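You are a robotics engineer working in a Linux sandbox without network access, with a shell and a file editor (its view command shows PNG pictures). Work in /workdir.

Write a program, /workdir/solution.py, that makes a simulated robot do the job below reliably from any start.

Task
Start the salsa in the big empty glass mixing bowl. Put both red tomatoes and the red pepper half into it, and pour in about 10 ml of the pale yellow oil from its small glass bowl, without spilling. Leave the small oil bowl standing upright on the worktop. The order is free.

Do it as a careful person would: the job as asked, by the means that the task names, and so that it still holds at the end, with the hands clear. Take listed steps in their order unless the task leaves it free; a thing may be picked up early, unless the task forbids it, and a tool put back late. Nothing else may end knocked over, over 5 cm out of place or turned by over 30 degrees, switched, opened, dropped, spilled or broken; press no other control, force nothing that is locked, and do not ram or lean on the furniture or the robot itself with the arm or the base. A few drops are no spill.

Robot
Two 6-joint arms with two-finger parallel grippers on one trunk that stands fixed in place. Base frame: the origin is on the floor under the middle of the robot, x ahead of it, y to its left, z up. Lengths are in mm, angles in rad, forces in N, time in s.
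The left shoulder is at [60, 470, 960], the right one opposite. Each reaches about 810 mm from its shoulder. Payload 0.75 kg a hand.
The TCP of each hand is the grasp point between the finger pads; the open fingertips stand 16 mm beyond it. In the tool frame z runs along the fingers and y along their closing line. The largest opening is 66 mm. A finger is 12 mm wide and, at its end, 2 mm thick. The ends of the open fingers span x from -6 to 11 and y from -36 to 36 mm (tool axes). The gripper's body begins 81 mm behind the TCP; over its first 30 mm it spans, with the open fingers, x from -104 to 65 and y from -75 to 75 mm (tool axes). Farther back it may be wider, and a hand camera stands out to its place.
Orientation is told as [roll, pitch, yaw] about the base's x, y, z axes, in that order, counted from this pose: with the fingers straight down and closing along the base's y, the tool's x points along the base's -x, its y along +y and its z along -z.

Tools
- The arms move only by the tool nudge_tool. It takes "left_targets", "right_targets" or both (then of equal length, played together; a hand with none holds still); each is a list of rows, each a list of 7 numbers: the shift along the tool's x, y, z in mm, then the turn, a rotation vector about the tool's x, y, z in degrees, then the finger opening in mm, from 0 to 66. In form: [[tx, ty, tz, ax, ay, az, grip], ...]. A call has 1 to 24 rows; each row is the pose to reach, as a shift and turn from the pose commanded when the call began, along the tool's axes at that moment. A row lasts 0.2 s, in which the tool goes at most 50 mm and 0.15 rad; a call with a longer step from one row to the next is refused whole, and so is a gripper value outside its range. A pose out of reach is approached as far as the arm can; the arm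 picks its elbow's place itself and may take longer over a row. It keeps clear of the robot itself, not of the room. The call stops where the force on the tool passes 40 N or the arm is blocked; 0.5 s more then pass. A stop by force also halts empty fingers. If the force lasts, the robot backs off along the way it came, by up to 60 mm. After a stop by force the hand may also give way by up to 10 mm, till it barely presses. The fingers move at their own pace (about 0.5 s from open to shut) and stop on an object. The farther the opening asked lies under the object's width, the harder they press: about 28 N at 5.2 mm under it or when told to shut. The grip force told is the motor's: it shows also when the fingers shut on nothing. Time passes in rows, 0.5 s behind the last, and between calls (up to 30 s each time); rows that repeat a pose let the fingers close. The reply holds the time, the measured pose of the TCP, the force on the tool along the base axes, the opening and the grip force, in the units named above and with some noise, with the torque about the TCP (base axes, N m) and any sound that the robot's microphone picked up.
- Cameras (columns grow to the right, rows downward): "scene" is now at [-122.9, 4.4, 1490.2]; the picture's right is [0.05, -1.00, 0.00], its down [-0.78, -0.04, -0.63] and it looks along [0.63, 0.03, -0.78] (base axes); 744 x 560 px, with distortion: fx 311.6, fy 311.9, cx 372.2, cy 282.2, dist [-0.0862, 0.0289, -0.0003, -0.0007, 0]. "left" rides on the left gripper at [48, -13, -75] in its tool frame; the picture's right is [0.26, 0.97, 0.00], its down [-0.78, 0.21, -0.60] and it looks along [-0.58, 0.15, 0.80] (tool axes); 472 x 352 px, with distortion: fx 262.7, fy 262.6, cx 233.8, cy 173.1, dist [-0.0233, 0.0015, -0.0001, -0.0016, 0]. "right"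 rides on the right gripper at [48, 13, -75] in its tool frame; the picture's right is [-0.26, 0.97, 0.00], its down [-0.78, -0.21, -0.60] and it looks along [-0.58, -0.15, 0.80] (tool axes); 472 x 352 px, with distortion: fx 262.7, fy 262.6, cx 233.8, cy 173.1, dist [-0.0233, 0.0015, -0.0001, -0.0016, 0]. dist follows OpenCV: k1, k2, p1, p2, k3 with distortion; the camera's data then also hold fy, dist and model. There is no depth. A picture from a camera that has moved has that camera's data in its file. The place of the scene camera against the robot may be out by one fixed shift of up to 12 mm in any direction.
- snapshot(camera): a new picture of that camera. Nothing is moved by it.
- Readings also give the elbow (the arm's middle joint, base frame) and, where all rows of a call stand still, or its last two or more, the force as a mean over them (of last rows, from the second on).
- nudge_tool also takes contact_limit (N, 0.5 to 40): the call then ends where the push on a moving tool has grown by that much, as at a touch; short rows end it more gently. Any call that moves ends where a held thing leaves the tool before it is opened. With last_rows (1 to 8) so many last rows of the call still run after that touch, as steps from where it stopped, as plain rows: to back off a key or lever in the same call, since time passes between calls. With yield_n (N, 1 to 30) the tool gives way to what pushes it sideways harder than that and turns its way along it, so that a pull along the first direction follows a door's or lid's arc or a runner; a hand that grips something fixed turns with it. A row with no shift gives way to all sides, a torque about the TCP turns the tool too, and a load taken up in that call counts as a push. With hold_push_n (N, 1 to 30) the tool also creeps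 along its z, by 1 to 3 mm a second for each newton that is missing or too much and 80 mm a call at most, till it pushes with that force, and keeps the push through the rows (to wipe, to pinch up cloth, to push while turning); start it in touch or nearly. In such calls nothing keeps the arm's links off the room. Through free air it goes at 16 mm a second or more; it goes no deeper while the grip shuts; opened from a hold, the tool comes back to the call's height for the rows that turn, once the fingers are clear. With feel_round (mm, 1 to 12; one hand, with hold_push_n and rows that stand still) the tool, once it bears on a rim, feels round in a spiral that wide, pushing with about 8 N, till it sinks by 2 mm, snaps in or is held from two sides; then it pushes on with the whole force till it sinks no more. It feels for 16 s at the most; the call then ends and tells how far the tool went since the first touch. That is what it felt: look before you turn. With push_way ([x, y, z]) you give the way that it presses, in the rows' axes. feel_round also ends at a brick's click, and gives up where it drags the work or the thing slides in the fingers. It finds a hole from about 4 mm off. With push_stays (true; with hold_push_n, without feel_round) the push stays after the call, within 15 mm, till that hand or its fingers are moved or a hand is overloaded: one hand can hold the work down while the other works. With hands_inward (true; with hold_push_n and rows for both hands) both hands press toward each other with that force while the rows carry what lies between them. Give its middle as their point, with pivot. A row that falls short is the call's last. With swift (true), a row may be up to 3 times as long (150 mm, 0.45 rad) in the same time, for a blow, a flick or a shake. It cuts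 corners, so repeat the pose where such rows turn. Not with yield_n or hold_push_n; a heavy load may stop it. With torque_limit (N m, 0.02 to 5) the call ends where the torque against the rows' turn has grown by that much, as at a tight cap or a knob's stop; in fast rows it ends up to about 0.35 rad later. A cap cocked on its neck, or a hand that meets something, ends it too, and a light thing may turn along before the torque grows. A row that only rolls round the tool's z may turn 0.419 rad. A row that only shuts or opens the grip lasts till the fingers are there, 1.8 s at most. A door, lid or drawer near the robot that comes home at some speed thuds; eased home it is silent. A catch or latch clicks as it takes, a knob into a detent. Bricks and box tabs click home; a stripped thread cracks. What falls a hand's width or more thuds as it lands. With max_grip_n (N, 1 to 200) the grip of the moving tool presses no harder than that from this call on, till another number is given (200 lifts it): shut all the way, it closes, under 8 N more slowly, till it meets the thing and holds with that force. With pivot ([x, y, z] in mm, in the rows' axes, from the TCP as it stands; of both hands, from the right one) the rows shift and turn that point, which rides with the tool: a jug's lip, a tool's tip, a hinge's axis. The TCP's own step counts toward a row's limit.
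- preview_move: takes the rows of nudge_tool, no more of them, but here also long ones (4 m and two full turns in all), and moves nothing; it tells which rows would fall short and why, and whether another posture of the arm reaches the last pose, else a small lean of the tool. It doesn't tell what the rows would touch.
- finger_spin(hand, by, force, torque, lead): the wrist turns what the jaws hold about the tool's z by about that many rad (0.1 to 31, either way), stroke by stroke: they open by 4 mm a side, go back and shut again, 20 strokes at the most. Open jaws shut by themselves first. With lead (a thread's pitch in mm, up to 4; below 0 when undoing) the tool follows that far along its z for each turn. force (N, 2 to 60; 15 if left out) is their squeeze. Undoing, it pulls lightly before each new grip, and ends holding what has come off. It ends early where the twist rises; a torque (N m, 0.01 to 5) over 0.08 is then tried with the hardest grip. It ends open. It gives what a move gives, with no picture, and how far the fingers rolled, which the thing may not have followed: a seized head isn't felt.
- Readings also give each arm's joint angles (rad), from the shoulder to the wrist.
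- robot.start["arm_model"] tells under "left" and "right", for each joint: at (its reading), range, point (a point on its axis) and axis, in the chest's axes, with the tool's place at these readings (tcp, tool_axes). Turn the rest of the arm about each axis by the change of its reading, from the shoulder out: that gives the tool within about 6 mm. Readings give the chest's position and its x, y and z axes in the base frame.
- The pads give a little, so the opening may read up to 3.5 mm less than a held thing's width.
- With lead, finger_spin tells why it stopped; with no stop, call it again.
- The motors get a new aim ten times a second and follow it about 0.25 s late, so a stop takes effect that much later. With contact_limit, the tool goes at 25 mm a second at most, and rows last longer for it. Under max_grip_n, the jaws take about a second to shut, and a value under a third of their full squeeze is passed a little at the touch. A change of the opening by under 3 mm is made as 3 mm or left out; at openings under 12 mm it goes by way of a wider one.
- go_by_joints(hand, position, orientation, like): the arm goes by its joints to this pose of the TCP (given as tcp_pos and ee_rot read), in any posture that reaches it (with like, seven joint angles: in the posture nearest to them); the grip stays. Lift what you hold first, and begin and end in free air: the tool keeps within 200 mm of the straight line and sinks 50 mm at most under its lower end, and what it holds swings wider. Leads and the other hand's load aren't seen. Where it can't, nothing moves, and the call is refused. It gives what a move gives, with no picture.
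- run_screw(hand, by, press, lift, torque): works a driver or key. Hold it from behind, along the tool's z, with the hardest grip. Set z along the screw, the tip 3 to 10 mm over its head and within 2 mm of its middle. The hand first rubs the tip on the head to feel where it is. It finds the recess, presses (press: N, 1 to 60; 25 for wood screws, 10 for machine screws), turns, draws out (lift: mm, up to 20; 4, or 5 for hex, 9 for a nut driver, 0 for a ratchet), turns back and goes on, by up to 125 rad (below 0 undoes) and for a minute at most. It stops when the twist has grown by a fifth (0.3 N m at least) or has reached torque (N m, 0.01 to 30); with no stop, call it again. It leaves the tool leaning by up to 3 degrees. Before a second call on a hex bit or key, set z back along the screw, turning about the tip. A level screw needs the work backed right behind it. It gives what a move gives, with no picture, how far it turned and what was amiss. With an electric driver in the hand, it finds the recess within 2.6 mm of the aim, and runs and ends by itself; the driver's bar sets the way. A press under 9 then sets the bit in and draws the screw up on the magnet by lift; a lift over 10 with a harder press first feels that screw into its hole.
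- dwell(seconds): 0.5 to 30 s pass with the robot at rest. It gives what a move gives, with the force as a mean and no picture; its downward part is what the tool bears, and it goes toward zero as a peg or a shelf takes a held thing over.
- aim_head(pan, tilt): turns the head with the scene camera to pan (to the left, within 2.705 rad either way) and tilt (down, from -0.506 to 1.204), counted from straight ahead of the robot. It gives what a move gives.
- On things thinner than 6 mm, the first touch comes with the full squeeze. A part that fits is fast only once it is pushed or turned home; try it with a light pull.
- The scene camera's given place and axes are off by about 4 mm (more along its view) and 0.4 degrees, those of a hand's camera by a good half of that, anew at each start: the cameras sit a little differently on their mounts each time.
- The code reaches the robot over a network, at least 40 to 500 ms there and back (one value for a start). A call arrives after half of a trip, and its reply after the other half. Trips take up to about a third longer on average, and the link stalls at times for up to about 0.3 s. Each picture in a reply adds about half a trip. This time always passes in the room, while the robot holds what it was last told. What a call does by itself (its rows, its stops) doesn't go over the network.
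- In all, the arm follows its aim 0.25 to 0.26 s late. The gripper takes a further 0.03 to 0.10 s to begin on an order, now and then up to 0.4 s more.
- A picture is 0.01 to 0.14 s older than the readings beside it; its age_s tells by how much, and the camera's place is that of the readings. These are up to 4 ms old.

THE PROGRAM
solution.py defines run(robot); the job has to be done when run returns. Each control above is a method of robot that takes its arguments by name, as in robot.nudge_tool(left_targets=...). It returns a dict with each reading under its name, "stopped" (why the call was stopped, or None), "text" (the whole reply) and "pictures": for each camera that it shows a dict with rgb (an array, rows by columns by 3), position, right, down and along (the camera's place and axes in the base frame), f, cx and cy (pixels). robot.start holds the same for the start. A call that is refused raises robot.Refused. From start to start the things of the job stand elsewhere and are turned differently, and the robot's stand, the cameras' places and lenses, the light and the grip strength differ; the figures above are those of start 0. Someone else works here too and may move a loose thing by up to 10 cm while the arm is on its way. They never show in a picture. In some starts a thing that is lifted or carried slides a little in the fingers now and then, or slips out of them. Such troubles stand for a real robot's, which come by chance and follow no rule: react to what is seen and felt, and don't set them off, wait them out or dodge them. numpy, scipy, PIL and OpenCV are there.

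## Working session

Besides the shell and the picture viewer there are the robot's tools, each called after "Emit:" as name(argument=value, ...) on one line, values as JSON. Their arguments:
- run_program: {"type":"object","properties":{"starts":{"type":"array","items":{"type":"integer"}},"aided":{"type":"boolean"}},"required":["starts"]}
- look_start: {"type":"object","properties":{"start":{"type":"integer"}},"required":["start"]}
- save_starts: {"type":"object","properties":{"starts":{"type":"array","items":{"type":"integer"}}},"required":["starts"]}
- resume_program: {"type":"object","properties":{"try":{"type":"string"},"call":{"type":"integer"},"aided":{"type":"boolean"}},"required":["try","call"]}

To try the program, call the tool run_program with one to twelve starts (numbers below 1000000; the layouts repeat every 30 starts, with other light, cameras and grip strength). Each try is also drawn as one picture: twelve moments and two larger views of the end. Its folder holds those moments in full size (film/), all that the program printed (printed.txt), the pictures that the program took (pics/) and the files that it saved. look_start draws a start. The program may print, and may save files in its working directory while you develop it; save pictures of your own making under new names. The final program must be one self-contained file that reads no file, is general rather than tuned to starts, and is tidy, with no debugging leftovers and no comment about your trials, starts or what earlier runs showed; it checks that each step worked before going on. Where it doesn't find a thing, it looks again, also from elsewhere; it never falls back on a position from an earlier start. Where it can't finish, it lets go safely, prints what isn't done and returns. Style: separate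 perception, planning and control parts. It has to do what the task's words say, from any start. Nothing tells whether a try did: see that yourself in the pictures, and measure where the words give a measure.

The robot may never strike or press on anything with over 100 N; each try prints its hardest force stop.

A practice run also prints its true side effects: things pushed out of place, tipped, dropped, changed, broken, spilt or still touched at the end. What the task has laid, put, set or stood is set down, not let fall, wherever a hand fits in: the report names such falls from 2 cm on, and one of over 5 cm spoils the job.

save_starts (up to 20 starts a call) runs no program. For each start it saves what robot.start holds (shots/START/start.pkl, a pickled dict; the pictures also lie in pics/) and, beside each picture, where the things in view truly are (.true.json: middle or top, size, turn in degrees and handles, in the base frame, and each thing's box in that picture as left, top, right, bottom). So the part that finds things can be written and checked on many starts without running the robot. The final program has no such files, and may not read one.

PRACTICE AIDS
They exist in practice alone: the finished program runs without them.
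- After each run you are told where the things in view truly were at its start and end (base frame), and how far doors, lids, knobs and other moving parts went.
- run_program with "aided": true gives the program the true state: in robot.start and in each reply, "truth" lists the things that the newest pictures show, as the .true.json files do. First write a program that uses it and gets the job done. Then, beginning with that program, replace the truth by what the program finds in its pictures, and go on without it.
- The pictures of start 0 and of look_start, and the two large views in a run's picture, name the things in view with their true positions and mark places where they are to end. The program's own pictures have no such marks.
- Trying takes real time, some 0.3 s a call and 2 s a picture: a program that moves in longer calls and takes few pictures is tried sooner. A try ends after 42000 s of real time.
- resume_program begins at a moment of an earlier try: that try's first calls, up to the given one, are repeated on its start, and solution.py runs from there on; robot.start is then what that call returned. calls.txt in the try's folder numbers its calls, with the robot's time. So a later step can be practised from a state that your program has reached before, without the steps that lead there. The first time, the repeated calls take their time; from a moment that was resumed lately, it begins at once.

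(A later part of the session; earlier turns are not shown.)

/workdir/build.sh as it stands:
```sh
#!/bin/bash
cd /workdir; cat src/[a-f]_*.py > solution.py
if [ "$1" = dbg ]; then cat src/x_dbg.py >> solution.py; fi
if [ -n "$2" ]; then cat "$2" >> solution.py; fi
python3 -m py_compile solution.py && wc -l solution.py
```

Emit:
run_program(starts=[0,1,5,11,14,17,21,24])

```text
start 0: the program ran to its end; ended at 76 s after 47 calls; force stops 0; side effects: spilled 11 ml or g; something was spilt; picture: runs/093_start0/film.png
truly, at the start (base frame, mm): tomato middle [459.0, 216.0, 923.0]; glass mixing bowl middle [402.0, 9.0, 949.0], turned -164.0 degrees; tomato middle [545.0, 285.0, 921.0]; red pepper half middle [361.0, -213.0, 916.0], turned -127.0 degrees; oil bowl middle [492.0, -301.0, 919.0], turned -16.0 degrees; speckled worktop top [740.0, 0.0, 900.0], turned -90.0 degrees; teaspoon middle [460.0, 700.0, 907.0], turned -82.0 degrees; pastry brush middle [540.0, 720.0, 906.0], turned -75.0 degrees
truly, at the end (base frame, mm): tomato middle [459.0, 216.0, 923.0]; glass mixing bowl middle [402.0, 9.0, 949.0], turned -164.0 degrees; tomato middle [545.0, 285.0, 921.0]; red pepper half middle [361.0, -213.0, 916.0], turned -127.0 degrees; oil bowl middle [491.0, -301.0, 919.0], turned -18.0 degrees; speckled worktop top [740.0, 0.0, 900.0], turned -90.0 degrees; teaspoon middle [460.0, 700.0, 907.0], turned -82.0 degrees; kitchen scale tare button middle [458.0, -781.0, 919.0], slid to -0.0 (shut 0.0, open 2.0); pastry brush middle [540.0, 720.0, 906.0], turned -75.0 degrees; kitchen scale middle [540.0, -720.0, 909.0], turned -86.0 degrees
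truly, parts that move: kitchen scale tare button slides from 0 (shut) to 2 (open) mm: -0 at the start, -0 to -0 on the way, -0 at the end
free 5 lip from bowl 245
[27.8, 16.1] gauged pour 11.7 scale 0.998
Not done: test.

start 1: the program ran to its end; ended at 83 s after 45 calls; force stops 0; side effects: spilled 10 ml or g; something was spilt; picture: runs/093_start1/film.png
truly, at the start (base frame, mm): tomato middle [349.0, 133.0, 923.0]; glass mixing bowl middle [377.0, -61.0, 949.0], turned 1.0 degrees; tomato middle [446.0, 254.0, 921.0]; red pepper half middle [274.0, -291.0, 916.0], turned -90.0 degrees; oil bowl middle [431.0, -250.0, 919.0], turned 101.0 degrees; speckled worktop top [690.0, -50.0, 900.0], turned -90.0 degrees; teaspoon middle [410.0, 650.0, 907.0], turned -82.0 degrees; pastry brush middle [490.0, 670.0, 906.0], turned -75.0 degrees; kitchen scale middle [490.0, -770.0, 909.0], turned -86.0 degrees; kitchen scale tare button middle [408.0, -831.0, 919.0], slid to -0.0 (shut 0.0, open 2.0)
truly, at the end (base frame, mm): tomato middle [349.0, 133.0, 923.0]; glass mixing bowl middle [377.0, -61.0, 949.0], turned 1.0 degrees; tomato middle [446.0, 254.0, 921.0]; red pepper half middle [274.0, -291.0, 916.0], turned -90.0 degrees; oil bowl middle [432.0, -250.0, 919.0], turned 102.0 degrees; speckled worktop top [690.0, -50.0, 900.0], turned -90.0 degrees; teaspoon middle [410.0, 650.0, 907.0], turned -82.0 degrees; pastry brush middle [490.0, 670.0, 906.0], turned -75.0 degrees; kitchen scale middle [490.0, -770.0, 909.0], turned -86.0 degrees; kitchen scale tare button middle [408.0, -831.0, 919.0], slid to -0.0 (shut 0.0, open 2.0)
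truly, parts that move: kitchen scale tare button slides from 0 (shut) to 2 (open) mm: -0 at the start, -0 to -0 on the way, -0 at the end
free 5 lip from bowl 250
[28.4, 17.9] gauged pour 10.4 scale 0.997
Not done: test.

start 5: the program ran to its end; ended at 155 s after 76 calls; force stops 0; side effects: spilled 11 ml or g; something was spilt; picture: runs/093_start5/film.png
truly, at the start (base frame, mm): tomato middle [475.0, 325.0, 923.0]; glass mixing bowl middle [418.0, 0.0, 949.0], turned -152.0 degrees; tomato middle [525.0, 227.0, 921.0]; red pepper half middle [440.0, -326.0, 916.0], turned 50.0 degrees; oil bowl middle [486.0, -213.0, 919.0], turned -71.0 degrees; speckled worktop top [740.0, 0.0, 900.0], turned -90.0 degrees; teaspoon middle [460.0, 700.0, 907.0], turned -82.0 degrees; pastry brush middle [540.0, 720.0, 906.0], turned -75.0 degrees; kitchen scale tare button middle [458.0, -781.0, 919.0], slid to -0.0 (shut 0.0, open 2.0); kitchen scale middle [540.0, -720.0, 909.0], turned -86.0 degrees
truly, at the end (base frame, mm): tomato middle [475.0, 325.0, 923.0]; glass mixing bowl middle [418.0, 0.0, 949.0], turned -152.0 degrees; tomato middle [525.0, 227.0, 921.0]; red pepper half middle [440.0, -326.0, 916.0], turned 50.0 degrees; oil bowl middle [490.0, -214.0, 919.0], turned -61.0 degrees; speckled worktop top [740.0, 0.0, 900.0], turned -90.0 degrees; teaspoon middle [460.0, 700.0, 907.0], turned -82.0 degrees; kitchen scale tare button middle [458.0, -781.0, 919.0], slid to -0.0 (shut 0.0, open 2.0); pastry brush middle [540.0, 720.0, 906.0], turned -75.0 degrees; kitchen scale middle [540.0, -720.0, 909.0], turned -86.0 degrees
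truly, parts that move: kitchen scale tare button slides from 0 (shut) to 2 (open) mm: -0 at the start, -0 to -0 on the way, -0 at the end
free 4 lip from bowl 218
free 4 lip from bowl 218
[28.6, 20.9, 16.9] gauged pour 11.6 scale 1.001
Not done: test.

start 11: the program ran to its end; ended at 93 s after 44 calls; force stops 0; side effects: spilled 9 ml or g; something was spilt; picture: runs/093_start11/film.png
truly, at the start (base frame, mm): tomato middle [427.0, 276.0, 923.0]; glass mixing bowl middle [370.0, -8.0, 949.0], turned -69.0 degrees; tomato middle [458.0, 185.0, 921.0]; red pepper half middle [311.0, -309.0, 916.0], turned -66.0 degrees; oil bowl middle [469.0, -217.0, 919.0], turned -158.0 degrees; speckled worktop top [690.0, 0.0, 900.0], turned -90.0 degrees; teaspoon middle [410.0, 700.0, 907.0], turned -82.0 degrees; pastry brush middle [490.0, 720.0, 906.0], turned -75.0 degrees; kitchen scale middle [490.0, -720.0, 909.0], turned -86.0 degrees; kitchen scale tare button middle [408.0, -781.0, 919.0], slid to -0.0 (shut 0.0, open 2.0)
truly, at the end (base frame, mm): tomato middle [427.0, 276.0, 923.0]; glass mixing bowl middle [370.0, -8.0, 949.0], turned -69.0 degrees; tomato middle [458.0, 185.0, 921.0]; red pepper half middle [311.0, -309.0, 916.0], turned -66.0 degrees; oil bowl middle [472.0, -218.0, 919.0], turned -151.0 degrees; speckled worktop top [690.0, 0.0, 900.0], turned -90.0 degrees; teaspoon middle [410.0, 700.0, 907.0], turned -82.0 degrees; pastry brush middle [490.0, 720.0, 906.0], turned -75.0 degrees; kitchen scale middle [490.0, -720.0, 909.0], turned -86.0 degrees; kitchen scale tare button middle [408.0, -781.0, 919.0], slid to -0.0 (shut 0.0, open 2.0)
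truly, parts that move: kitchen scale tare button slides from 0 (shut) to 2 (open) mm: -0 at the start, -0 to -0 on the way, -0 at the end
free 5 lip from bowl 268
[28.3, 19.1] gauged pour 9.2 scale 1.003
Not done: test.

start 14: the program ran to its end; ended at 86 s after 47 calls; force stops 0; side effects: spilled 8 ml or g; something was spilt; picture: runs/093_start14/film.png
truly, at the start (base frame, mm): tomato middle [425.0, 197.0, 923.0]; glass mixing bowl middle [422.0, 2.0, 949.0], turned 120.0 degrees; tomato middle [541.0, 265.0, 921.0]; red pepper half middle [433.0, -373.0, 916.0], turned 85.0 degrees; oil bowl middle [406.0, -238.0, 919.0], turned -124.0 degrees; speckled worktop top [740.0, -50.0, 900.0], turned -90.0 degrees; teaspoon middle [460.0, 650.0, 907.0], turned -82.0 degrees; pastry brush middle [540.0, 670.0, 906.0], turned -75.0 degrees
truly, at the end (base frame, mm): tomato middle [425.0, 197.0, 923.0]; glass mixing bowl middle [422.0, 2.0, 949.0], turned 120.0 degrees; tomato middle [541.0, 265.0, 921.0]; red pepper half middle [433.0, -373.0, 916.0], turned 85.0 degrees; oil bowl middle [410.0, -238.0, 919.0], turned -121.0 degrees; speckled worktop top [740.0, -50.0, 900.0], turned -90.0 degrees; teaspoon middle [460.0, 650.0, 907.0], turned -82.0 degrees; pastry brush middle [540.0, 670.0, 906.0], turned -75.0 degrees
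free 5 lip from bowl 283
[29.3, 20.4] gauged pour 8.9 scale 0.998
Not done: test.

start 17: the program ran to its end; ended at 88 s after 44 calls; force stops 0; side effects: spilled 9 ml or g; something was spilt; picture: runs/093_start17/film.png
truly, at the start (base frame, mm): tomato middle [473.0, 218.0, 923.0]; glass mixing bowl middle [430.0, -50.0, 949.0], turned -90.0 degrees; tomato middle [401.0, 137.0, 921.0]; red pepper half middle [374.0, -326.0, 916.0], turned -14.0 degrees; oil bowl middle [466.0, -220.0, 919.0], turned 85.0 degrees; speckled worktop top [690.0, -50.0, 900.0], turned -90.0 degrees; teaspoon middle [410.0, 650.0, 907.0], turned -82.0 degrees; pastry brush middle [490.0, 670.0, 906.0], turned -75.0 degrees; pepper bowl middle [637.0, -208.0, 937.0], turned -90.0 degrees; stock cube middle [629.0, -145.0, 923.0], turned -90.0 degrees
truly, at the end (base frame, mm): tomato middle [473.0, 218.0, 923.0]; glass mixing bowl middle [430.0, -50.0, 949.0], turned -90.0 degrees; tomato middle [401.0, 137.0, 921.0]; red pepper half middle [374.0, -326.0, 916.0], turned -14.0 degrees; oil bowl middle [469.0, -219.0, 919.0], turned 87.0 degrees; speckled worktop top [690.0, -50.0, 900.0], turned -90.0 degrees; teaspoon middle [410.0, 650.0, 907.0], turned -82.0 degrees; pastry brush middle [490.0, 670.0, 906.0], turned -75.0 degrees; kitchen scale middle [490.0, -770.0, 909.0], turned -86.0 degrees; kitchen scale tare button middle [408.0, -831.0, 919.0], slid to -0.0 (shut 0.0, open 2.0)
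truly, parts that move: kitchen scale tare button slides from 0 (shut) to 2 (open) mm: -0 at the start, -0 to -0 on the way, -0 at the end
free 5 lip from bowl 247
[29.1, 19.6] gauged pour 9.5 scale 1.002
Not done: test.

start 21: the program ran to its end; ended at 72 s after 45 calls; force stops 0; side effects: spilled 10 ml or g; something was spilt; picture: runs/093_start21/film.png
truly, at the start (base frame, mm): tomato middle [391.0, 223.0, 923.0]; glass mixing bowl middle [402.0, -84.0, 949.0], turned -90.0 degrees; tomato middle [475.0, 291.0, 921.0]; red pepper half middle [299.0, -340.0, 916.0], turned 38.0 degrees; oil bowl middle [429.0, -375.0, 919.0], turned 94.0 degrees; speckled worktop top [690.0, -50.0, 900.0], turned -90.0 degrees; teaspoon middle [410.0, 650.0, 907.0], turned -82.0 degrees; pastry brush middle [490.0, 670.0, 906.0], turned -75.0 degrees; pepper bowl middle [637.0, -208.0, 937.0], turned -90.0 degrees
truly, at the end (base frame, mm): tomato middle [391.0, 223.0, 923.0]; glass mixing bowl middle [402.0, -84.0, 949.0], turned -90.0 degrees; tomato middle [475.0, 291.0, 921.0]; red pepper half middle [299.0, -340.0, 916.0], turned 38.0 degrees; oil bowl middle [430.0, -375.0, 919.0], turned 93.0 degrees; speckled worktop top [690.0, -50.0, 900.0], turned -90.0 degrees; teaspoon middle [410.0, 650.0, 907.0], turned -82.0 degrees; pastry brush middle [490.0, 670.0, 906.0], turned -75.0 degrees; kitchen scale middle [490.0, -770.0, 909.0], turned -86.0 degrees; kitchen scale tare button middle [408.0, -831.0, 919.0], slid to -0.0 (shut 0.0, open 2.0)
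truly, parts that move: kitchen scale tare button slides from 0 (shut) to 2 (open) mm: -0 at the start, -0 to -0 on the way, -0 at the end
free 5 lip from bowl 177
[29.5, 18.3] gauged pour 11.2 scale 0.989
Not done: test.

start 24: the program ran to its end; ended at 78 s after 44 calls; force stops 0; side effects: spilled 10 ml or g; something was spilt; picture: runs/093_start24/film.png
truly, at the start (base frame, mm): tomato middle [342.0, 261.0, 923.0]; glass mixing bowl middle [423.0, -19.0, 949.0], turned 87.0 degrees; tomato middle [545.0, 191.0, 921.0]; red pepper half middle [366.0, -269.0, 916.0], turned 35.0 degrees; oil bowl middle [501.0, -309.0, 919.0], turned 90.0 degrees; speckled worktop top [740.0, -50.0, 900.0], turned -90.0 degrees; teaspoon middle [460.0, 650.0, 907.0], turned -82.0 degrees; pastry brush middle [540.0, 670.0, 906.0], turned -75.0 degrees
truly, at the end (base frame, mm): tomato middle [342.0, 261.0, 923.0]; glass mixing bowl middle [423.0, -19.0, 949.0], turned 87.0 degrees; tomato middle [545.0, 191.0, 921.0]; red pepper half middle [366.0, -269.0, 916.0], turned 35.0 degrees; oil bowl middle [501.0, -308.0, 919.0], turned 91.0 degrees; speckled worktop top [740.0, -50.0, 900.0], turned -90.0 degrees; teaspoon middle [460.0, 650.0, 907.0], turned -82.0 degrees; pastry brush middle [540.0, 670.0, 906.0], turned -75.0 degrees
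free 5 lip from bowl 233
[28.3, 17.6] gauged pour 10.6 scale 1.001
Not done: test.
```

```bash
cd /workdir && ./build.sh && cmp solution.py cand_c.py && md5sum solution.py
```

```text
1650 solution.py
165edea075f67a2e175f887c625a9de6  solution.py
```

Emit:
run_program(starts=[510,511,512,513,514,515,516,517,518,519])

```text
start 510: the program ran to its end; ended at 293 s after 135 calls; force stops 0; side effects: none; picture: runs/094_start510/film.png
truly, at the start (base frame, mm): tomato middle [459.0, 216.0, 923.0]; glass mixing bowl middle [402.0, 9.0, 949.0], turned -164.0 degrees; tomato middle [545.0, 285.0, 921.0]; red pepper half middle [361.0, -213.0, 916.0], turned -127.0 degrees; oil bowl middle [492.0, -301.0, 919.0], turned -16.0 degrees; speckled worktop top [740.0, 0.0, 900.0], turned -90.0 degrees; teaspoon middle [460.0, 700.0, 907.0], turned -82.0 degrees; kitchen scale tare button middle [458.0, -781.0, 919.0], slid to -0.0 (shut 0.0, open 2.0); pastry brush middle [540.0, 720.0, 906.0], turned -75.0 degrees; kitchen scale middle [540.0, -720.0, 909.0], turned -86.0 degrees
truly, at the end (base frame, mm): tomato middle [381.0, -24.0, 928.0]; glass mixing bowl middle [402.0, 9.0, 949.0], turned -164.0 degrees; tomato middle [436.0, 21.0, 926.0]; red pepper half middle [377.0, 33.0, 922.0], turned -83.0 degrees; oil bowl middle [491.0, -303.0, 919.0], turned -16.0 degrees; speckled worktop top [740.0, 0.0, 900.0], turned -90.0 degrees; teaspoon middle [460.0, 700.0, 907.0], turned -82.0 degrees; pastry brush middle [540.0, 720.0, 906.0], turned -75.0 degrees; kitchen scale tare button middle [458.0, -781.0, 919.0], slid to -0.0 (shut 0.0, open 2.0); kitchen scale middle [540.0, -720.0, 909.0], turned -86.0 degrees
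truly, parts that move: kitchen scale tare button slides from 0 (shut) to 2 (open) mm: -0 at the start, -0 to -0 on the way, -0 at the end; right middle cupboard door turns from 0 (shut) to 108 (open) degrees: 0 at the start, 0 to 0 on the way, 0 at the end
Done, with 11.3 ml of oil.

start 511: the program ran to its end; ended at 254 s after 124 calls; force stops 0; side effects: none; picture: runs/094_start511/film.png
truly, at the start (base frame, mm): tomato middle [349.0, 133.0, 923.0]; glass mixing bowl middle [377.0, -61.0, 949.0], turned 1.0 degrees; tomato middle [446.0, 254.0, 921.0]; red pepper half middle [274.0, -291.0, 916.0], turned -90.0 degrees; oil bowl middle [431.0, -250.0, 919.0], turned 101.0 degrees; speckled worktop top [690.0, -50.0, 900.0], turned -90.0 degrees; teaspoon middle [410.0, 650.0, 907.0], turned -82.0 degrees; pastry brush middle [490.0, 670.0, 906.0], turned -75.0 degrees
truly, at the end (base frame, mm): tomato middle [353.0, -94.0, 928.0]; glass mixing bowl middle [377.0, -61.0, 949.0], turned 1.0 degrees; tomato middle [410.0, -86.0, 928.0]; red pepper half middle [392.0, -37.0, 921.0], turned -30.0 degrees; oil bowl middle [431.0, -252.0, 919.0], turned 103.0 degrees; speckled worktop top [690.0, -50.0, 900.0], turned -90.0 degrees; teaspoon middle [410.0, 650.0, 907.0], turned -82.0 degrees; pastry brush middle [490.0, 670.0, 906.0], turned -75.0 degrees; kitchen scale middle [490.0, -770.0, 909.0], turned -86.0 degrees; kitchen scale tare button middle [408.0, -831.0, 919.0], slid to -0.0 (shut 0.0, open 2.0)
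truly, parts that move: kitchen scale tare button slides from 0 (shut) to 2 (open) mm: -0 at the start, -0 to -0 on the way, -0 at the end; right middle cupboard door turns from 0 (shut) to 108 (open) degrees: 0 at the start, 0 to 0 on the way, 0 at the end
Done, with 10.0 ml of oil.

start 512: the program ran to its end; ended at 240 s after 129 calls; force stops 0; side effects: none; picture: runs/094_start512/film.png
truly, at the start (base frame, mm): tomato middle [324.0, 172.0, 923.0]; glass mixing bowl middle [372.0, -21.0, 949.0], turned -5.0 degrees; tomato middle [476.0, 234.0, 921.0]; red pepper half middle [299.0, -269.0, 916.0], turned 173.0 degrees; oil bowl middle [421.0, -372.0, 919.0], turned -110.0 degrees; speckled worktop top [690.0, -50.0, 900.0], turned -90.0 degrees; teaspoon middle [410.0, 650.0, 907.0], turned -82.0 degrees; pastry brush middle [490.0, 670.0, 906.0], turned -75.0 degrees
truly, at the end (base frame, mm): tomato middle [352.0, -58.0, 929.0]; glass mixing bowl middle [372.0, -21.0, 949.0], turned -5.0 degrees; tomato middle [396.0, -33.0, 926.0]; red pepper half middle [352.0, 3.0, 921.0], turned -111.0 degrees; oil bowl middle [422.0, -373.0, 919.0], turned -112.0 degrees; speckled worktop top [690.0, -50.0, 900.0], turned -90.0 degrees; teaspoon middle [410.0, 650.0, 907.0], turned -82.0 degrees; pastry brush middle [490.0, 670.0, 906.0], turned -75.0 degrees; kitchen scale middle [490.0, -770.0, 909.0], turned -86.0 degrees
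truly, parts that move: kitchen scale tare button slides from 0 (shut) to 2 (open) mm: -0 at the start, -0 to -0 on the way, -0 at the end; left middle cupboard door turns from 0 (shut) to 108 (open) degrees: 0 at the start, 0 to 0 on the way, 0 at the end; right middle cupboard door turns from 0 (shut) to 108 (open) degrees: 0 at the start, 0 to 0 on the way, 0 at the end
Done, with 11.7 ml of oil.

start 513: the program ran to its end; ended at 389 s after 181 calls; force stops 0; side effects: none; picture: runs/094_start513/film.png
truly, at the start (base frame, mm): tomato middle [614.0, 163.0, 923.0]; glass mixing bowl middle [576.0, -34.0, 949.0], turned 177.0 degrees; tomato middle [714.0, 257.0, 921.0]; red pepper half middle [527.0, -253.0, 916.0], turned -63.0 degrees; oil bowl middle [652.0, -276.0, 919.0], turned 51.0 degrees; speckled worktop top [890.0, 50.0, 900.0], turned -90.0 degrees
truly, at the end (base frame, mm): tomato middle [556.0, -2.0, 926.0]; glass mixing bowl middle [576.0, -34.0, 949.0], turned 177.0 degrees; tomato middle [598.0, -30.0, 930.0]; red pepper half middle [540.0, -41.0, 935.0], turned 133.0 degrees; oil bowl middle [655.0, -277.0, 919.0], turned 52.0 degrees; speckled worktop top [890.0, 50.0, 900.0], turned -90.0 degrees
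truly, parts that move: top pan unit pan drawer slides from 0 (shut) to 475 (open) mm: 0 at the start, 0 to 0 on the way, 0 at the end; kitchen scale tare button slides from 0 (shut) to 2 (open) mm: -0 at the start, -0 to -0 on the way, -0 at the end; right middle cupboard door turns from 0 (shut) to 108 (open) degrees: 0 at the start, 0 to 0 on the way, 0 at the end
Trying again: the pepper half is no longer where it was.
Done, with 10.1 ml of oil.

start 514: the program ran to its end; ended at 311 s after 166 calls; force stops 0; side effects: none; picture: runs/094_start514/film.png
truly, at the start (base frame, mm): tomato middle [392.0, 236.0, 923.0]; glass mixing bowl middle [480.0, 0.0, 949.0], turned -90.0 degrees; tomato middle [542.0, 262.0, 921.0]; red pepper half middle [420.0, -161.0, 916.0], turned -75.0 degrees; oil bowl middle [476.0, -303.0, 919.0], turned 56.0 degrees; speckled worktop top [740.0, 0.0, 900.0], turned -90.0 degrees; teaspoon middle [460.0, 700.0, 907.0], turned -82.0 degrees; pastry brush middle [540.0, 720.0, 906.0], turned -75.0 degrees; kitchen scale tare button middle [458.0, -781.0, 919.0], slid to -0.0 (shut 0.0, open 2.0); kitchen scale middle [540.0, -720.0, 909.0], turned -86.0 degrees
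truly, at the end (base frame, mm): tomato middle [474.0, -40.0, 929.0]; glass mixing bowl middle [479.0, 1.0, 949.0], turned -90.0 degrees; tomato middle [508.0, 13.0, 926.0]; red pepper half middle [458.0, 12.0, 921.0], turned 70.0 degrees; oil bowl middle [485.0, -305.0, 919.0], turned 61.0 degrees; speckled worktop top [740.0, 0.0, 900.0], turned -90.0 degrees; teaspoon middle [460.0, 700.0, 907.0], turned -82.0 degrees; pastry brush middle [540.0, 720.0, 906.0], turned -75.0 degrees; kitchen scale tare button middle [458.0, -781.0, 919.0], slid to -0.0 (shut 0.0, open 2.0); kitchen scale middle [540.0, -720.0, 909.0], turned -86.0 degrees
truly, parts that move: kitchen scale tare button slides from 0 (shut) to 2 (open) mm: -0 at the start, -0 to -0 on the way, -0 at the end; left middle cupboard door turns from 0 (shut) to 108 (open) degrees: 0 at the start, 0 to 0 on the way, 0 at the end
Done, with 10.8 ml of oil.

start 515: the program ran to its end; ended at 236 s after 122 calls; force stops 0; side effects: none; picture: runs/094_start515/film.png
truly, at the start (base frame, mm): tomato middle [475.0, 325.0, 923.0]; glass mixing bowl middle [418.0, 0.0, 949.0], turned -152.0 degrees; tomato middle [525.0, 227.0, 921.0]; red pepper half middle [440.0, -326.0, 916.0], turned 50.0 degrees; oil bowl middle [486.0, -213.0, 919.0], turned -71.0 degrees; speckled worktop top [740.0, 0.0, 900.0], turned -90.0 degrees; teaspoon middle [460.0, 700.0, 907.0], turned -82.0 degrees; pastry brush middle [540.0, 720.0, 906.0], turned -75.0 degrees; kitchen scale tare button middle [458.0, -781.0, 919.0], slid to -0.0 (shut 0.0, open 2.0); kitchen scale middle [540.0, -720.0, 909.0], turned -86.0 degrees
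truly, at the end (base frame, mm): tomato middle [412.0, -40.0, 928.0]; glass mixing bowl middle [418.0, 0.0, 949.0], turned -151.0 degrees; tomato middle [444.0, 6.0, 926.0]; red pepper half middle [398.0, 24.0, 921.0], turned 138.0 degrees; oil bowl middle [488.0, -213.0, 919.0], turned -71.0 degrees; speckled worktop top [740.0, 0.0, 900.0], turned -90.0 degrees; teaspoon middle [460.0, 700.0, 907.0], turned -82.0 degrees; kitchen scale tare button middle [458.0, -781.0, 919.0], slid to -0.0 (shut 0.0, open 2.0); kitchen scale middle [540.0, -720.0, 909.0], turned -86.0 degrees; pastry brush middle [540.0, 720.0, 906.0], turned -75.0 degrees
truly, parts that move: kitchen scale tare button slides from 0 (shut) to 2 (open) mm: -0 at the start, -0 to -0 on the way, -0 at the end; right middle cupboard door turns from 0 (shut) to 108 (open) degrees: 0 at the start, 0 to 0 on the way, 0 at the end; top pan unit pan drawer slides from 0 (shut) to 475 (open) mm: 0 at the start, 0 to 0 on the way, 0 at the end
Done, with 9.1 ml of oil.

start 516: the program ran to its end; ended at 303 s after 150 calls; force stops 0; side effects: none; picture: runs/094_start516/film.png
truly, at the start (base frame, mm): tomato middle [297.0, 207.0, 923.0]; glass mixing bowl middle [430.0, -100.0, 949.0], turned -90.0 degrees; tomato middle [500.0, 140.0, 921.0]; red pepper half middle [283.0, -405.0, 916.0], turned -172.0 degrees; oil bowl middle [397.0, -274.0, 919.0], turned 21.0 degrees; speckled worktop top [690.0, -100.0, 900.0], turned -90.0 degrees; teaspoon middle [410.0, 600.0, 907.0], turned -82.0 degrees; pastry brush middle [490.0, 620.0, 906.0], turned -75.0 degrees; stock cube middle [629.0, -195.0, 923.0], turned -90.0 degrees; pepper bowl middle [637.0, -258.0, 937.0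], turned -90.0 degrees
truly, at the end (base frame, mm): tomato middle [430.0, -65.0, 928.0]; glass mixing bowl middle [430.0, -100.0, 949.0], turned -90.0 degrees; tomato middle [392.0, -120.0, 929.0]; red pepper half middle [455.0, -118.0, 921.0], turned 51.0 degrees; oil bowl middle [401.0, -274.0, 919.0], turned 26.0 degrees; speckled worktop top [690.0, -100.0, 900.0], turned -90.0 degrees; teaspoon middle [410.0, 600.0, 907.0], turned -82.0 degrees; pastry brush middle [490.0, 620.0, 906.0], turned -75.0 degrees
truly, parts that move: left middle cupboard door turns from 0 (shut) to 108 (open) degrees: 0 at the start, 0 to 0 on the way, 0 at the end
Done, with 8.9 ml of oil.

start 517: the program ran to its end; ended at 236 s after 130 calls; force stops 0; side effects: none; picture: runs/094_start517/film.png
truly, at the start (base frame, mm): tomato middle [452.0, 299.0, 923.0]; glass mixing bowl middle [392.0, 88.0, 949.0], turned -84.0 degrees; tomato middle [522.0, 306.0, 921.0]; red pepper half middle [426.0, -119.0, 916.0], turned 173.0 degrees; oil bowl middle [377.0, -296.0, 919.0], turned 84.0 degrees; speckled worktop top [690.0, 0.0, 900.0], turned -90.0 degrees; kitchen scale middle [490.0, -720.0, 909.0], turned -86.0 degrees; kitchen scale tare button middle [408.0, -781.0, 919.0], slid to -0.0 (shut 0.0, open 2.0)
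truly, at the end (base frame, mm): tomato middle [386.0, 49.0, 928.0]; glass mixing bowl middle [392.0, 88.0, 949.0], turned -84.0 degrees; tomato middle [363.0, 96.0, 926.0]; red pepper half middle [417.0, 108.0, 921.0], turned 117.0 degrees; oil bowl middle [381.0, -298.0, 919.0], turned 77.0 degrees; speckled worktop top [690.0, 0.0, 900.0], turned -90.0 degrees; teaspoon middle [410.0, 700.0, 907.0], turned -82.0 degrees; pastry brush middle [490.0, 720.0, 906.0], turned -75.0 degrees; kitchen scale middle [490.0, -720.0, 909.0], turned -86.0 degrees; kitchen scale tare button middle [408.0, -781.0, 919.0], slid to -0.0 (shut 0.0, open 2.0)
truly, parts that move: kitchen scale tare button slides from 0 (shut) to 2 (open) mm: -0 at the start, -0 to -0 on the way, -0 at the end
Done, with 10.3 ml of oil.

start 518: the program ran to its end; ended at 315 s after 177 calls; force stops 0; side effects: none; picture: runs/094_start518/film.png
truly, at the start (base frame, mm): tomato middle [399.0, 215.0, 923.0]; glass mixing bowl middle [407.0, 55.0, 949.0], turned 90.0 degrees; tomato middle [461.0, 306.0, 921.0]; red pepper half middle [418.0, -155.0, 916.0], turned -61.0 degrees; oil bowl middle [413.0, -314.0, 919.0], turned 74.0 degrees; speckled worktop top [690.0, 0.0, 900.0], turned -90.0 degrees; kitchen scale middle [490.0, -720.0, 909.0], turned -86.0 degrees; kitchen scale tare button middle [408.0, -781.0, 919.0], slid to -0.0 (shut 0.0, open 2.0)
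truly, at the end (base frame, mm): tomato middle [400.0, 20.0, 928.0]; glass mixing bowl middle [407.0, 55.0, 949.0], turned 90.0 degrees; tomato middle [414.0, 68.0, 926.0]; red pepper half middle [371.0, 87.0, 944.0], turned -15.0 degrees; oil bowl middle [419.0, -318.0, 919.0], turned 71.0 degrees; speckled worktop top [690.0, 0.0, 900.0], turned -90.0 degrees; teaspoon middle [410.0, 700.0, 907.0], turned -82.0 degrees; pastry brush middle [490.0, 720.0, 906.0], turned -75.0 degrees; kitchen scale middle [490.0, -720.0, 909.0], turned -86.0 degrees; kitchen scale tare button middle [408.0, -781.0, 919.0], slid to -0.0 (shut 0.0, open 2.0)
truly, parts that move: kitchen scale tare button slides from 0 (shut) to 2 (open) mm: -0 at the start, -0 to -0 on the way, -0 at the end
Done, with 10.9 ml of oil.

start 519: the program ran to its end; ended at 277 s after 139 calls; force stops 0; side effects: none; picture: runs/094_start519/film.png
truly, at the start (base frame, mm): tomato middle [494.0, 138.0, 923.0]; glass mixing bowl middle [477.0, -29.0, 949.0], turned -165.0 degrees; tomato middle [520.0, 217.0, 921.0]; red pepper half middle [464.0, -214.0, 916.0], turned -160.0 degrees; oil bowl middle [577.0, -301.0, 919.0], turned -80.0 degrees; speckled worktop top [790.0, -50.0, 900.0], turned -90.0 degrees; teaspoon middle [510.0, 650.0, 907.0], turned -82.0 degrees; pastry brush middle [590.0, 670.0, 906.0], turned -75.0 degrees
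truly, at the end (base frame, mm): tomato middle [472.0, -69.0, 928.0]; glass mixing bowl middle [477.0, -29.0, 949.0], turned -165.0 degrees; tomato middle [517.0, -48.0, 929.0]; red pepper half middle [475.0, -7.0, 920.0], turned 66.0 degrees; oil bowl middle [579.0, -300.0, 919.0], turned -88.0 degrees; speckled worktop top [790.0, -50.0, 900.0], turned -90.0 degrees; teaspoon middle [510.0, 650.0, 907.0], turned -82.0 degrees; pastry brush middle [590.0, 670.0, 906.0], turned -75.0 degrees
Done, with 10.4 ml of oil.
```

Emit:
run_program(starts=[520,521,522,523,524,525,526,527,528,529])

```text
start 520: the program ran to its end; ended at 250 s after 124 calls; force stops 0; side effects: none; picture: runs/095_start520/film.png
truly, at the start (base frame, mm): tomato middle [421.0, 200.0, 923.0]; glass mixing bowl middle [460.0, -30.0, 949.0], turned 4.0 degrees; tomato middle [544.0, 203.0, 921.0]; red pepper half middle [415.0, -296.0, 916.0], turned 7.0 degrees; oil bowl middle [520.0, -236.0, 919.0], turned -91.0 degrees; speckled worktop top [740.0, -50.0, 900.0], turned -90.0 degrees; teaspoon middle [460.0, 650.0, 907.0], turned -82.0 degrees; pastry brush middle [540.0, 670.0, 906.0], turned -75.0 degrees
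truly, at the end (base frame, mm): tomato middle [452.0, -70.0, 928.0]; glass mixing bowl middle [460.0, -30.0, 949.0], turned 4.0 degrees; tomato middle [501.0, -46.0, 929.0]; red pepper half middle [440.0, -16.0, 921.0], turned 11.0 degrees; oil bowl middle [520.0, -234.0, 919.0], turned -89.0 degrees; speckled worktop top [740.0, -50.0, 900.0], turned -90.0 degrees; teaspoon middle [460.0, 650.0, 907.0], turned -82.0 degrees; pastry brush middle [540.0, 670.0, 906.0], turned -75.0 degrees
Done, with 9.8 ml of oil.

start 521: the program ran to its end; ended at 277 s after 124 calls; force stops 0; side effects: none; picture: runs/095_start521/film.png
truly, at the start (base frame, mm): tomato middle [427.0, 276.0, 923.0]; glass mixing bowl middle [370.0, -8.0, 949.0], turned -69.0 degrees; tomato middle [458.0, 185.0, 921.0]; red pepper half middle [311.0, -309.0, 916.0], turned -66.0 degrees; oil bowl middle [469.0, -217.0, 919.0], turned -158.0 degrees; speckled worktop top [690.0, 0.0, 900.0], turned -90.0 degrees; teaspoon middle [410.0, 700.0, 907.0], turned -82.0 degrees; pastry brush middle [490.0, 720.0, 906.0], turned -75.0 degrees
truly, at the end (base frame, mm): tomato middle [348.0, -37.0, 928.0]; glass mixing bowl middle [370.0, -8.0, 949.0], turned -69.0 degrees; tomato middle [371.0, 9.0, 926.0]; red pepper half middle [407.0, -28.0, 925.0], turned -67.0 degrees; oil bowl middle [472.0, -217.0, 919.0], turned -153.0 degrees; speckled worktop top [690.0, 0.0, 900.0], turned -90.0 degrees; teaspoon middle [410.0, 700.0, 907.0], turned -82.0 degrees; kitchen scale middle [490.0, -720.0, 909.0], turned -86.0 degrees; pastry brush middle [490.0, 720.0, 906.0], turned -75.0 degrees; kitchen scale tare button middle [408.0, -781.0, 919.0], slid to -0.0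 (shut 0.0, open 2.0)
truly, parts that move: kitchen scale tare button slides from 0 (shut) to 2 (open) mm: -0 at the start, -0 to -0 on the way, -0 at the end
Done, with 8.1 ml of oil.

start 522: the program ran to its end; ended at 263 s after 129 calls; force stops 0; side effects: none; picture: runs/095_start522/film.png
truly, at the start (base frame, mm): tomato middle [370.0, 192.0, 923.0]; glass mixing bowl middle [368.0, -11.0, 949.0], turned -180.0 degrees; tomato middle [497.0, 160.0, 921.0]; red pepper half middle [320.0, -302.0, 916.0], turned 161.0 degrees; oil bowl middle [474.0, -184.0, 919.0], turned -96.0 degrees; speckled worktop top [690.0, -50.0, 900.0], turned -90.0 degrees; teaspoon middle [410.0, 650.0, 907.0], turned -82.0 degrees; pastry brush middle [490.0, 670.0, 906.0], turned -75.0 degrees; kitchen scale middle [490.0, -770.0, 909.0], turned -86.0 degrees; kitchen scale tare button middle [408.0, -831.0, 919.0], slid to -0.0 (shut 0.0, open 2.0)
truly, at the end (base frame, mm): tomato middle [345.0, -42.0, 928.0]; glass mixing bowl middle [368.0, -11.0, 949.0], turned -180.0 degrees; tomato middle [351.0, 21.0, 926.0]; red pepper half middle [393.0, -11.0, 920.0], turned -135.0 degrees; oil bowl middle [477.0, -183.0, 919.0], turned -94.0 degrees; speckled worktop top [690.0, -50.0, 900.0], turned -90.0 degrees; teaspoon middle [410.0, 650.0, 907.0], turned -82.0 degrees; pastry brush middle [490.0, 670.0, 906.0], turned -75.0 degrees; kitchen scale middle [490.0, -770.0, 909.0], turned -86.0 degrees
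truly, parts that move: kitchen scale tare button slides from 0 (shut) to 2 (open) mm: -0 at the start, -0 to -0 on the way, -0 at the end; left middle cupboard door turns from 0 (shut) to 108 (open) degrees: 0 at the start, 0 to 0 on the way, 0 at the end; right middle cupboard door turns from 0 (shut) to 108 (open) degrees: 0 at the start, 0 to 0 on the way, 0 at the end
Done, with 9.3 ml of oil.

start 523: the program ran to its end; ended at 286 s after 142 calls; force stops 0; side effects: none; picture: runs/095_start523/film.png
truly, at the start (base frame, mm): tomato middle [314.0, 58.0, 923.0]; glass mixing bowl middle [430.0, -100.0, 949.0], turned -90.0 degrees; tomato middle [487.0, 58.0, 921.0]; red pepper half middle [352.0, -326.0, 916.0], turned 78.0 degrees; oil bowl middle [462.0, -347.0, 919.0], turned 151.0 degrees; speckled worktop top [690.0, -100.0, 900.0], turned -90.0 degrees; teaspoon middle [410.0, 600.0, 907.0], turned -82.0 degrees; pastry brush middle [490.0, 620.0, 906.0], turned -75.0 degrees; pepper bowl middle [637.0, -258.0, 937.0], turned -90.0 degrees; stock cube middle [629.0, -195.0, 923.0], turned -90.0 degrees
truly, at the end (base frame, mm): tomato middle [440.0, -143.0, 929.0]; glass mixing bowl middle [430.0, -100.0, 949.0], turned -90.0 degrees; tomato middle [398.0, -110.0, 928.0]; red pepper half middle [449.0, -85.0, 921.0], turned 14.0 degrees; oil bowl middle [462.0, -347.0, 919.0], turned 151.0 degrees; speckled worktop top [690.0, -100.0, 900.0], turned -90.0 degrees; teaspoon middle [410.0, 600.0, 907.0], turned -82.0 degrees; pastry brush middle [490.0, 620.0, 906.0], turned -75.0 degrees
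Done, with 10.8 ml of oil.

start 524: the program ran to its end; ended at 239 s after 127 calls; force stops 0; side effects: none; picture: runs/095_start524/film.png
truly, at the start (base frame, mm): tomato middle [425.0, 197.0, 923.0]; glass mixing bowl middle [422.0, 2.0, 949.0], turned 120.0 degrees; tomato middle [541.0, 265.0, 921.0]; red pepper half middle [433.0, -373.0, 916.0], turned 85.0 degrees; oil bowl middle [406.0, -238.0, 919.0], turned -124.0 degrees; speckled worktop top [740.0, -50.0, 900.0], turned -90.0 degrees; teaspoon middle [460.0, 650.0, 907.0], turned -82.0 degrees; pastry brush middle [540.0, 670.0, 906.0], turned -75.0 degrees
truly, at the end (base frame, mm): tomato middle [418.0, -39.0, 928.0]; glass mixing bowl middle [422.0, 2.0, 949.0], turned 120.0 degrees; tomato middle [447.0, 11.0, 926.0]; red pepper half middle [400.0, 25.0, 921.0], turned 140.0 degrees; oil bowl middle [409.0, -239.0, 919.0], turned -121.0 degrees; speckled worktop top [740.0, -50.0, 900.0], turned -90.0 degrees; teaspoon middle [460.0, 650.0, 907.0], turned -82.0 degrees; pastry brush middle [540.0, 670.0, 906.0], turned -75.0 degrees
truly, parts that move: right middle cupboard door turns from 0 (shut) to 108 (open) degrees: 0 at the start, 0 to 0 on the way, 0 at the end; top pan unit pan drawer slides from 0 (shut) to 475 (open) mm: 0 at the start, 0 to 0 on the way, 0 at the end
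Done, with 8.6 ml of oil.

start 525: the program ran to its end; ended at 337 s after 146 calls; force stops 0; side effects: none; picture: runs/095_start525/film.png
truly, at the start (base frame, mm): tomato middle [443.0, 127.0, 923.0]; glass mixing bowl middle [414.0, -88.0, 949.0], turned -159.0 degrees; tomato middle [543.0, 137.0, 921.0]; red pepper half middle [419.0, -389.0, 916.0], turned 93.0 degrees; oil bowl middle [532.0, -426.0, 919.0], turned -70.0 degrees; speckled worktop top [740.0, -100.0, 900.0], turned -90.0 degrees; teaspoon middle [460.0, 600.0, 907.0], turned -82.0 degrees; pastry brush middle [540.0, 620.0, 906.0], turned -75.0 degrees
truly, at the end (base frame, mm): tomato middle [410.0, -129.0, 928.0]; glass mixing bowl middle [414.0, -88.0, 949.0], turned -159.0 degrees; tomato middle [380.0, -89.0, 929.0]; red pepper half middle [435.0, -65.0, 921.0], turned 124.0 degrees; oil bowl middle [533.0, -428.0, 919.0], turned -71.0 degrees; speckled worktop top [740.0, -100.0, 900.0], turned -90.0 degrees; teaspoon middle [460.0, 600.0, 907.0], turned -82.0 degrees; pastry brush middle [540.0, 620.0, 906.0], turned -75.0 degrees
truly, parts that move: top pan unit pan drawer slides from 0 (shut) to 475 (open) mm: 0 at the start, 0 to 0 on the way, 0 at the end
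Done, with 10.8 ml of oil.

start 526: the program ran to its end; ended at 360 s after 167 calls; force stops 0; side effects: none; picture: runs/095_start526/film.png
truly, at the start (base frame, mm): tomato middle [507.0, 205.0, 923.0]; glass mixing bowl middle [435.0, -115.0, 949.0], turned 10.0 degrees; tomato middle [474.0, 48.0, 921.0]; red pepper half middle [506.0, -295.0, 916.0], turned -148.0 degrees; oil bowl middle [447.0, -420.0, 919.0], turned 20.0 degrees; speckled worktop top [740.0, -100.0, 900.0], turned -90.0 degrees; teaspoon middle [460.0, 600.0, 907.0], turned -82.0 degrees; pastry brush middle [540.0, 620.0, 906.0], turned -75.0 degrees
truly, at the end (base frame, mm): tomato middle [443.0, -135.0, 929.0]; glass mixing bowl middle [435.0, -115.0, 949.0], turned 10.0 degrees; tomato middle [405.0, -95.0, 928.0]; red pepper half middle [463.0, -81.0, 928.0], turned 176.0 degrees; oil bowl middle [449.0, -422.0, 919.0], turned 21.0 degrees; speckled worktop top [740.0, -100.0, 900.0], turned -90.0 degrees; teaspoon middle [460.0, 600.0, 907.0], turned -82.0 degrees; pastry brush middle [540.0, 620.0, 906.0], turned -75.0 degrees
Done, with 10.8 ml of oil.

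start 527: the program ran to its end; ended at 256 s after 125 calls; force stops 0; side effects: none; picture: runs/095_start527/film.png
truly, at the start (base frame, mm): tomato middle [473.0, 218.0, 923.0]; glass mixing bowl middle [430.0, -50.0, 949.0], turned -90.0 degrees; tomato middle [401.0, 137.0, 921.0]; red pepper half middle [374.0, -326.0, 916.0], turned -13.0 degrees; oil bowl middle [466.0, -220.0, 919.0], turned 85.0 degrees; speckled worktop top [690.0, -50.0, 900.0], turned -90.0 degrees; teaspoon middle [410.0, 650.0, 907.0], turned -82.0 degrees; pastry brush middle [490.0, 670.0, 906.0], turned -75.0 degrees; kitchen scale middle [490.0, -770.0, 909.0], turned -86.0 degrees; kitchen scale tare button middle [408.0, -831.0, 919.0], slid to -0.0 (shut 0.0, open 2.0)
truly, at the end (base frame, mm): tomato middle [470.0, -67.0, 930.0]; glass mixing bowl middle [430.0, -50.0, 949.0], turned -90.0 degrees; tomato middle [426.0, -90.0, 928.0]; red pepper half middle [435.0, -33.0, 920.0], turned -127.0 degrees; oil bowl middle [466.0, -221.0, 919.0], turned 87.0 degrees; speckled worktop top [690.0, -50.0, 900.0], turned -90.0 degrees; teaspoon middle [410.0, 650.0, 907.0], turned -82.0 degrees; pastry brush middle [490.0, 670.0, 906.0], turned -75.0 degrees; kitchen scale middle [490.0, -770.0, 909.0], turned -86.0 degrees
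truly, parts that move: kitchen scale tare button slides from 0 (shut) to 2 (open) mm: -0 at the start, -0 to -0 on the way, -0 at the end
Done, with 9.5 ml of oil.

start 528: the program ran to its end; ended at 243 s after 123 calls; force stops 0; side effects: none; picture: runs/095_start528/film.png
truly, at the start (base frame, mm): tomato middle [317.0, 238.0, 923.0]; glass mixing bowl middle [410.0, 13.0, 949.0], turned 1.0 degrees; tomato middle [482.0, 209.0, 921.0]; red pepper half middle [340.0, -271.0, 916.0], turned -110.0 degrees; oil bowl middle [493.0, -316.0, 919.0], turned -50.0 degrees; speckled worktop top [740.0, 0.0, 900.0], turned -90.0 degrees; teaspoon middle [460.0, 700.0, 907.0], turned -82.0 degrees; kitchen scale tare button middle [458.0, -781.0, 919.0], slid to -0.0 (shut 0.0, open 2.0); pastry brush middle [540.0, 720.0, 906.0], turned -75.0 degrees; kitchen scale middle [540.0, -720.0, 909.0], turned -86.0 degrees
truly, at the end (base frame, mm): tomato middle [387.0, -16.0, 928.0]; glass mixing bowl middle [410.0, 13.0, 949.0], turned 1.0 degrees; tomato middle [425.0, 19.0, 926.0]; red pepper half middle [380.0, 40.0, 927.0], turned 37.0 degrees; oil bowl middle [499.0, -317.0, 919.0], turned -47.0 degrees; speckled worktop top [740.0, 0.0, 900.0], turned -90.0 degrees; teaspoon middle [460.0, 700.0, 907.0], turned -82.0 degrees; kitchen scale tare button middle [458.0, -781.0, 919.0], slid to -0.0 (shut 0.0, open 2.0); pastry brush middle [540.0, 720.0, 906.0], turned -75.0 degrees; kitchen scale middle [540.0, -720.0, 909.0], turned -86.0 degrees
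truly, parts that move: kitchen scale tare button slides from 0 (shut) to 2 (open) mm: -0 at the start, -0 to -0 on the way, -0 at the end; left middle cupboard door turns from 0 (shut) to 108 (open) degrees: 0 at the start, 0 to 0 on the way, 0 at the end; right middle cupboard door turns from 0 (shut) to 108 (open) degrees: 0 at the start, 0 to 0 on the way, 0 at the end
Done, with 8.7 ml of oil.

start 529: the program ran to its end; ended at 244 s after 117 calls; force stops 0; side effects: none; picture: runs/095_start529/film.png
truly, at the start (base frame, mm): tomato middle [487.0, 254.0, 923.0]; glass mixing bowl middle [453.0, 12.0, 949.0], turned 170.0 degrees; tomato middle [548.0, 184.0, 921.0]; red pepper half middle [465.0, -177.0, 916.0], turned 10.0 degrees; oil bowl middle [500.0, -317.0, 919.0], turned 148.0 degrees; speckled worktop top [740.0, 0.0, 900.0], turned -90.0 degrees; teaspoon middle [460.0, 700.0, 907.0], turned -82.0 degrees; pastry brush middle [540.0, 720.0, 906.0], turned -75.0 degrees; kitchen scale tare button middle [458.0, -781.0, 919.0], slid to -0.0 (shut 0.0, open 2.0); kitchen scale middle [540.0, -720.0, 909.0], turned -86.0 degrees
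truly, at the end (base frame, mm): tomato middle [450.0, -29.0, 928.0]; glass mixing bowl middle [453.0, 12.0, 949.0], turned 170.0 degrees; tomato middle [467.0, 28.0, 926.0]; red pepper half middle [414.0, 18.0, 927.0], turned -17.0 degrees; oil bowl middle [501.0, -322.0, 919.0], turned 142.0 degrees; speckled worktop top [740.0, 0.0, 900.0], turned -90.0 degrees; teaspoon middle [460.0, 700.0, 907.0], turned -82.0 degrees; kitchen scale tare button middle [458.0, -781.0, 919.0], slid to -0.0 (shut 0.0, open 2.0); kitchen scale middle [540.0, -720.0, 909.0], turned -86.0 degrees; pastry brush middle [540.0, 720.0, 906.0], turned -75.0 degrees
truly, parts that move: kitchen scale tare button slides from 0 (shut) to 2 (open) mm: -0 at the start, -0 to -0 on the way, -0 at the end
Done, with 10.4 ml of oil.
```

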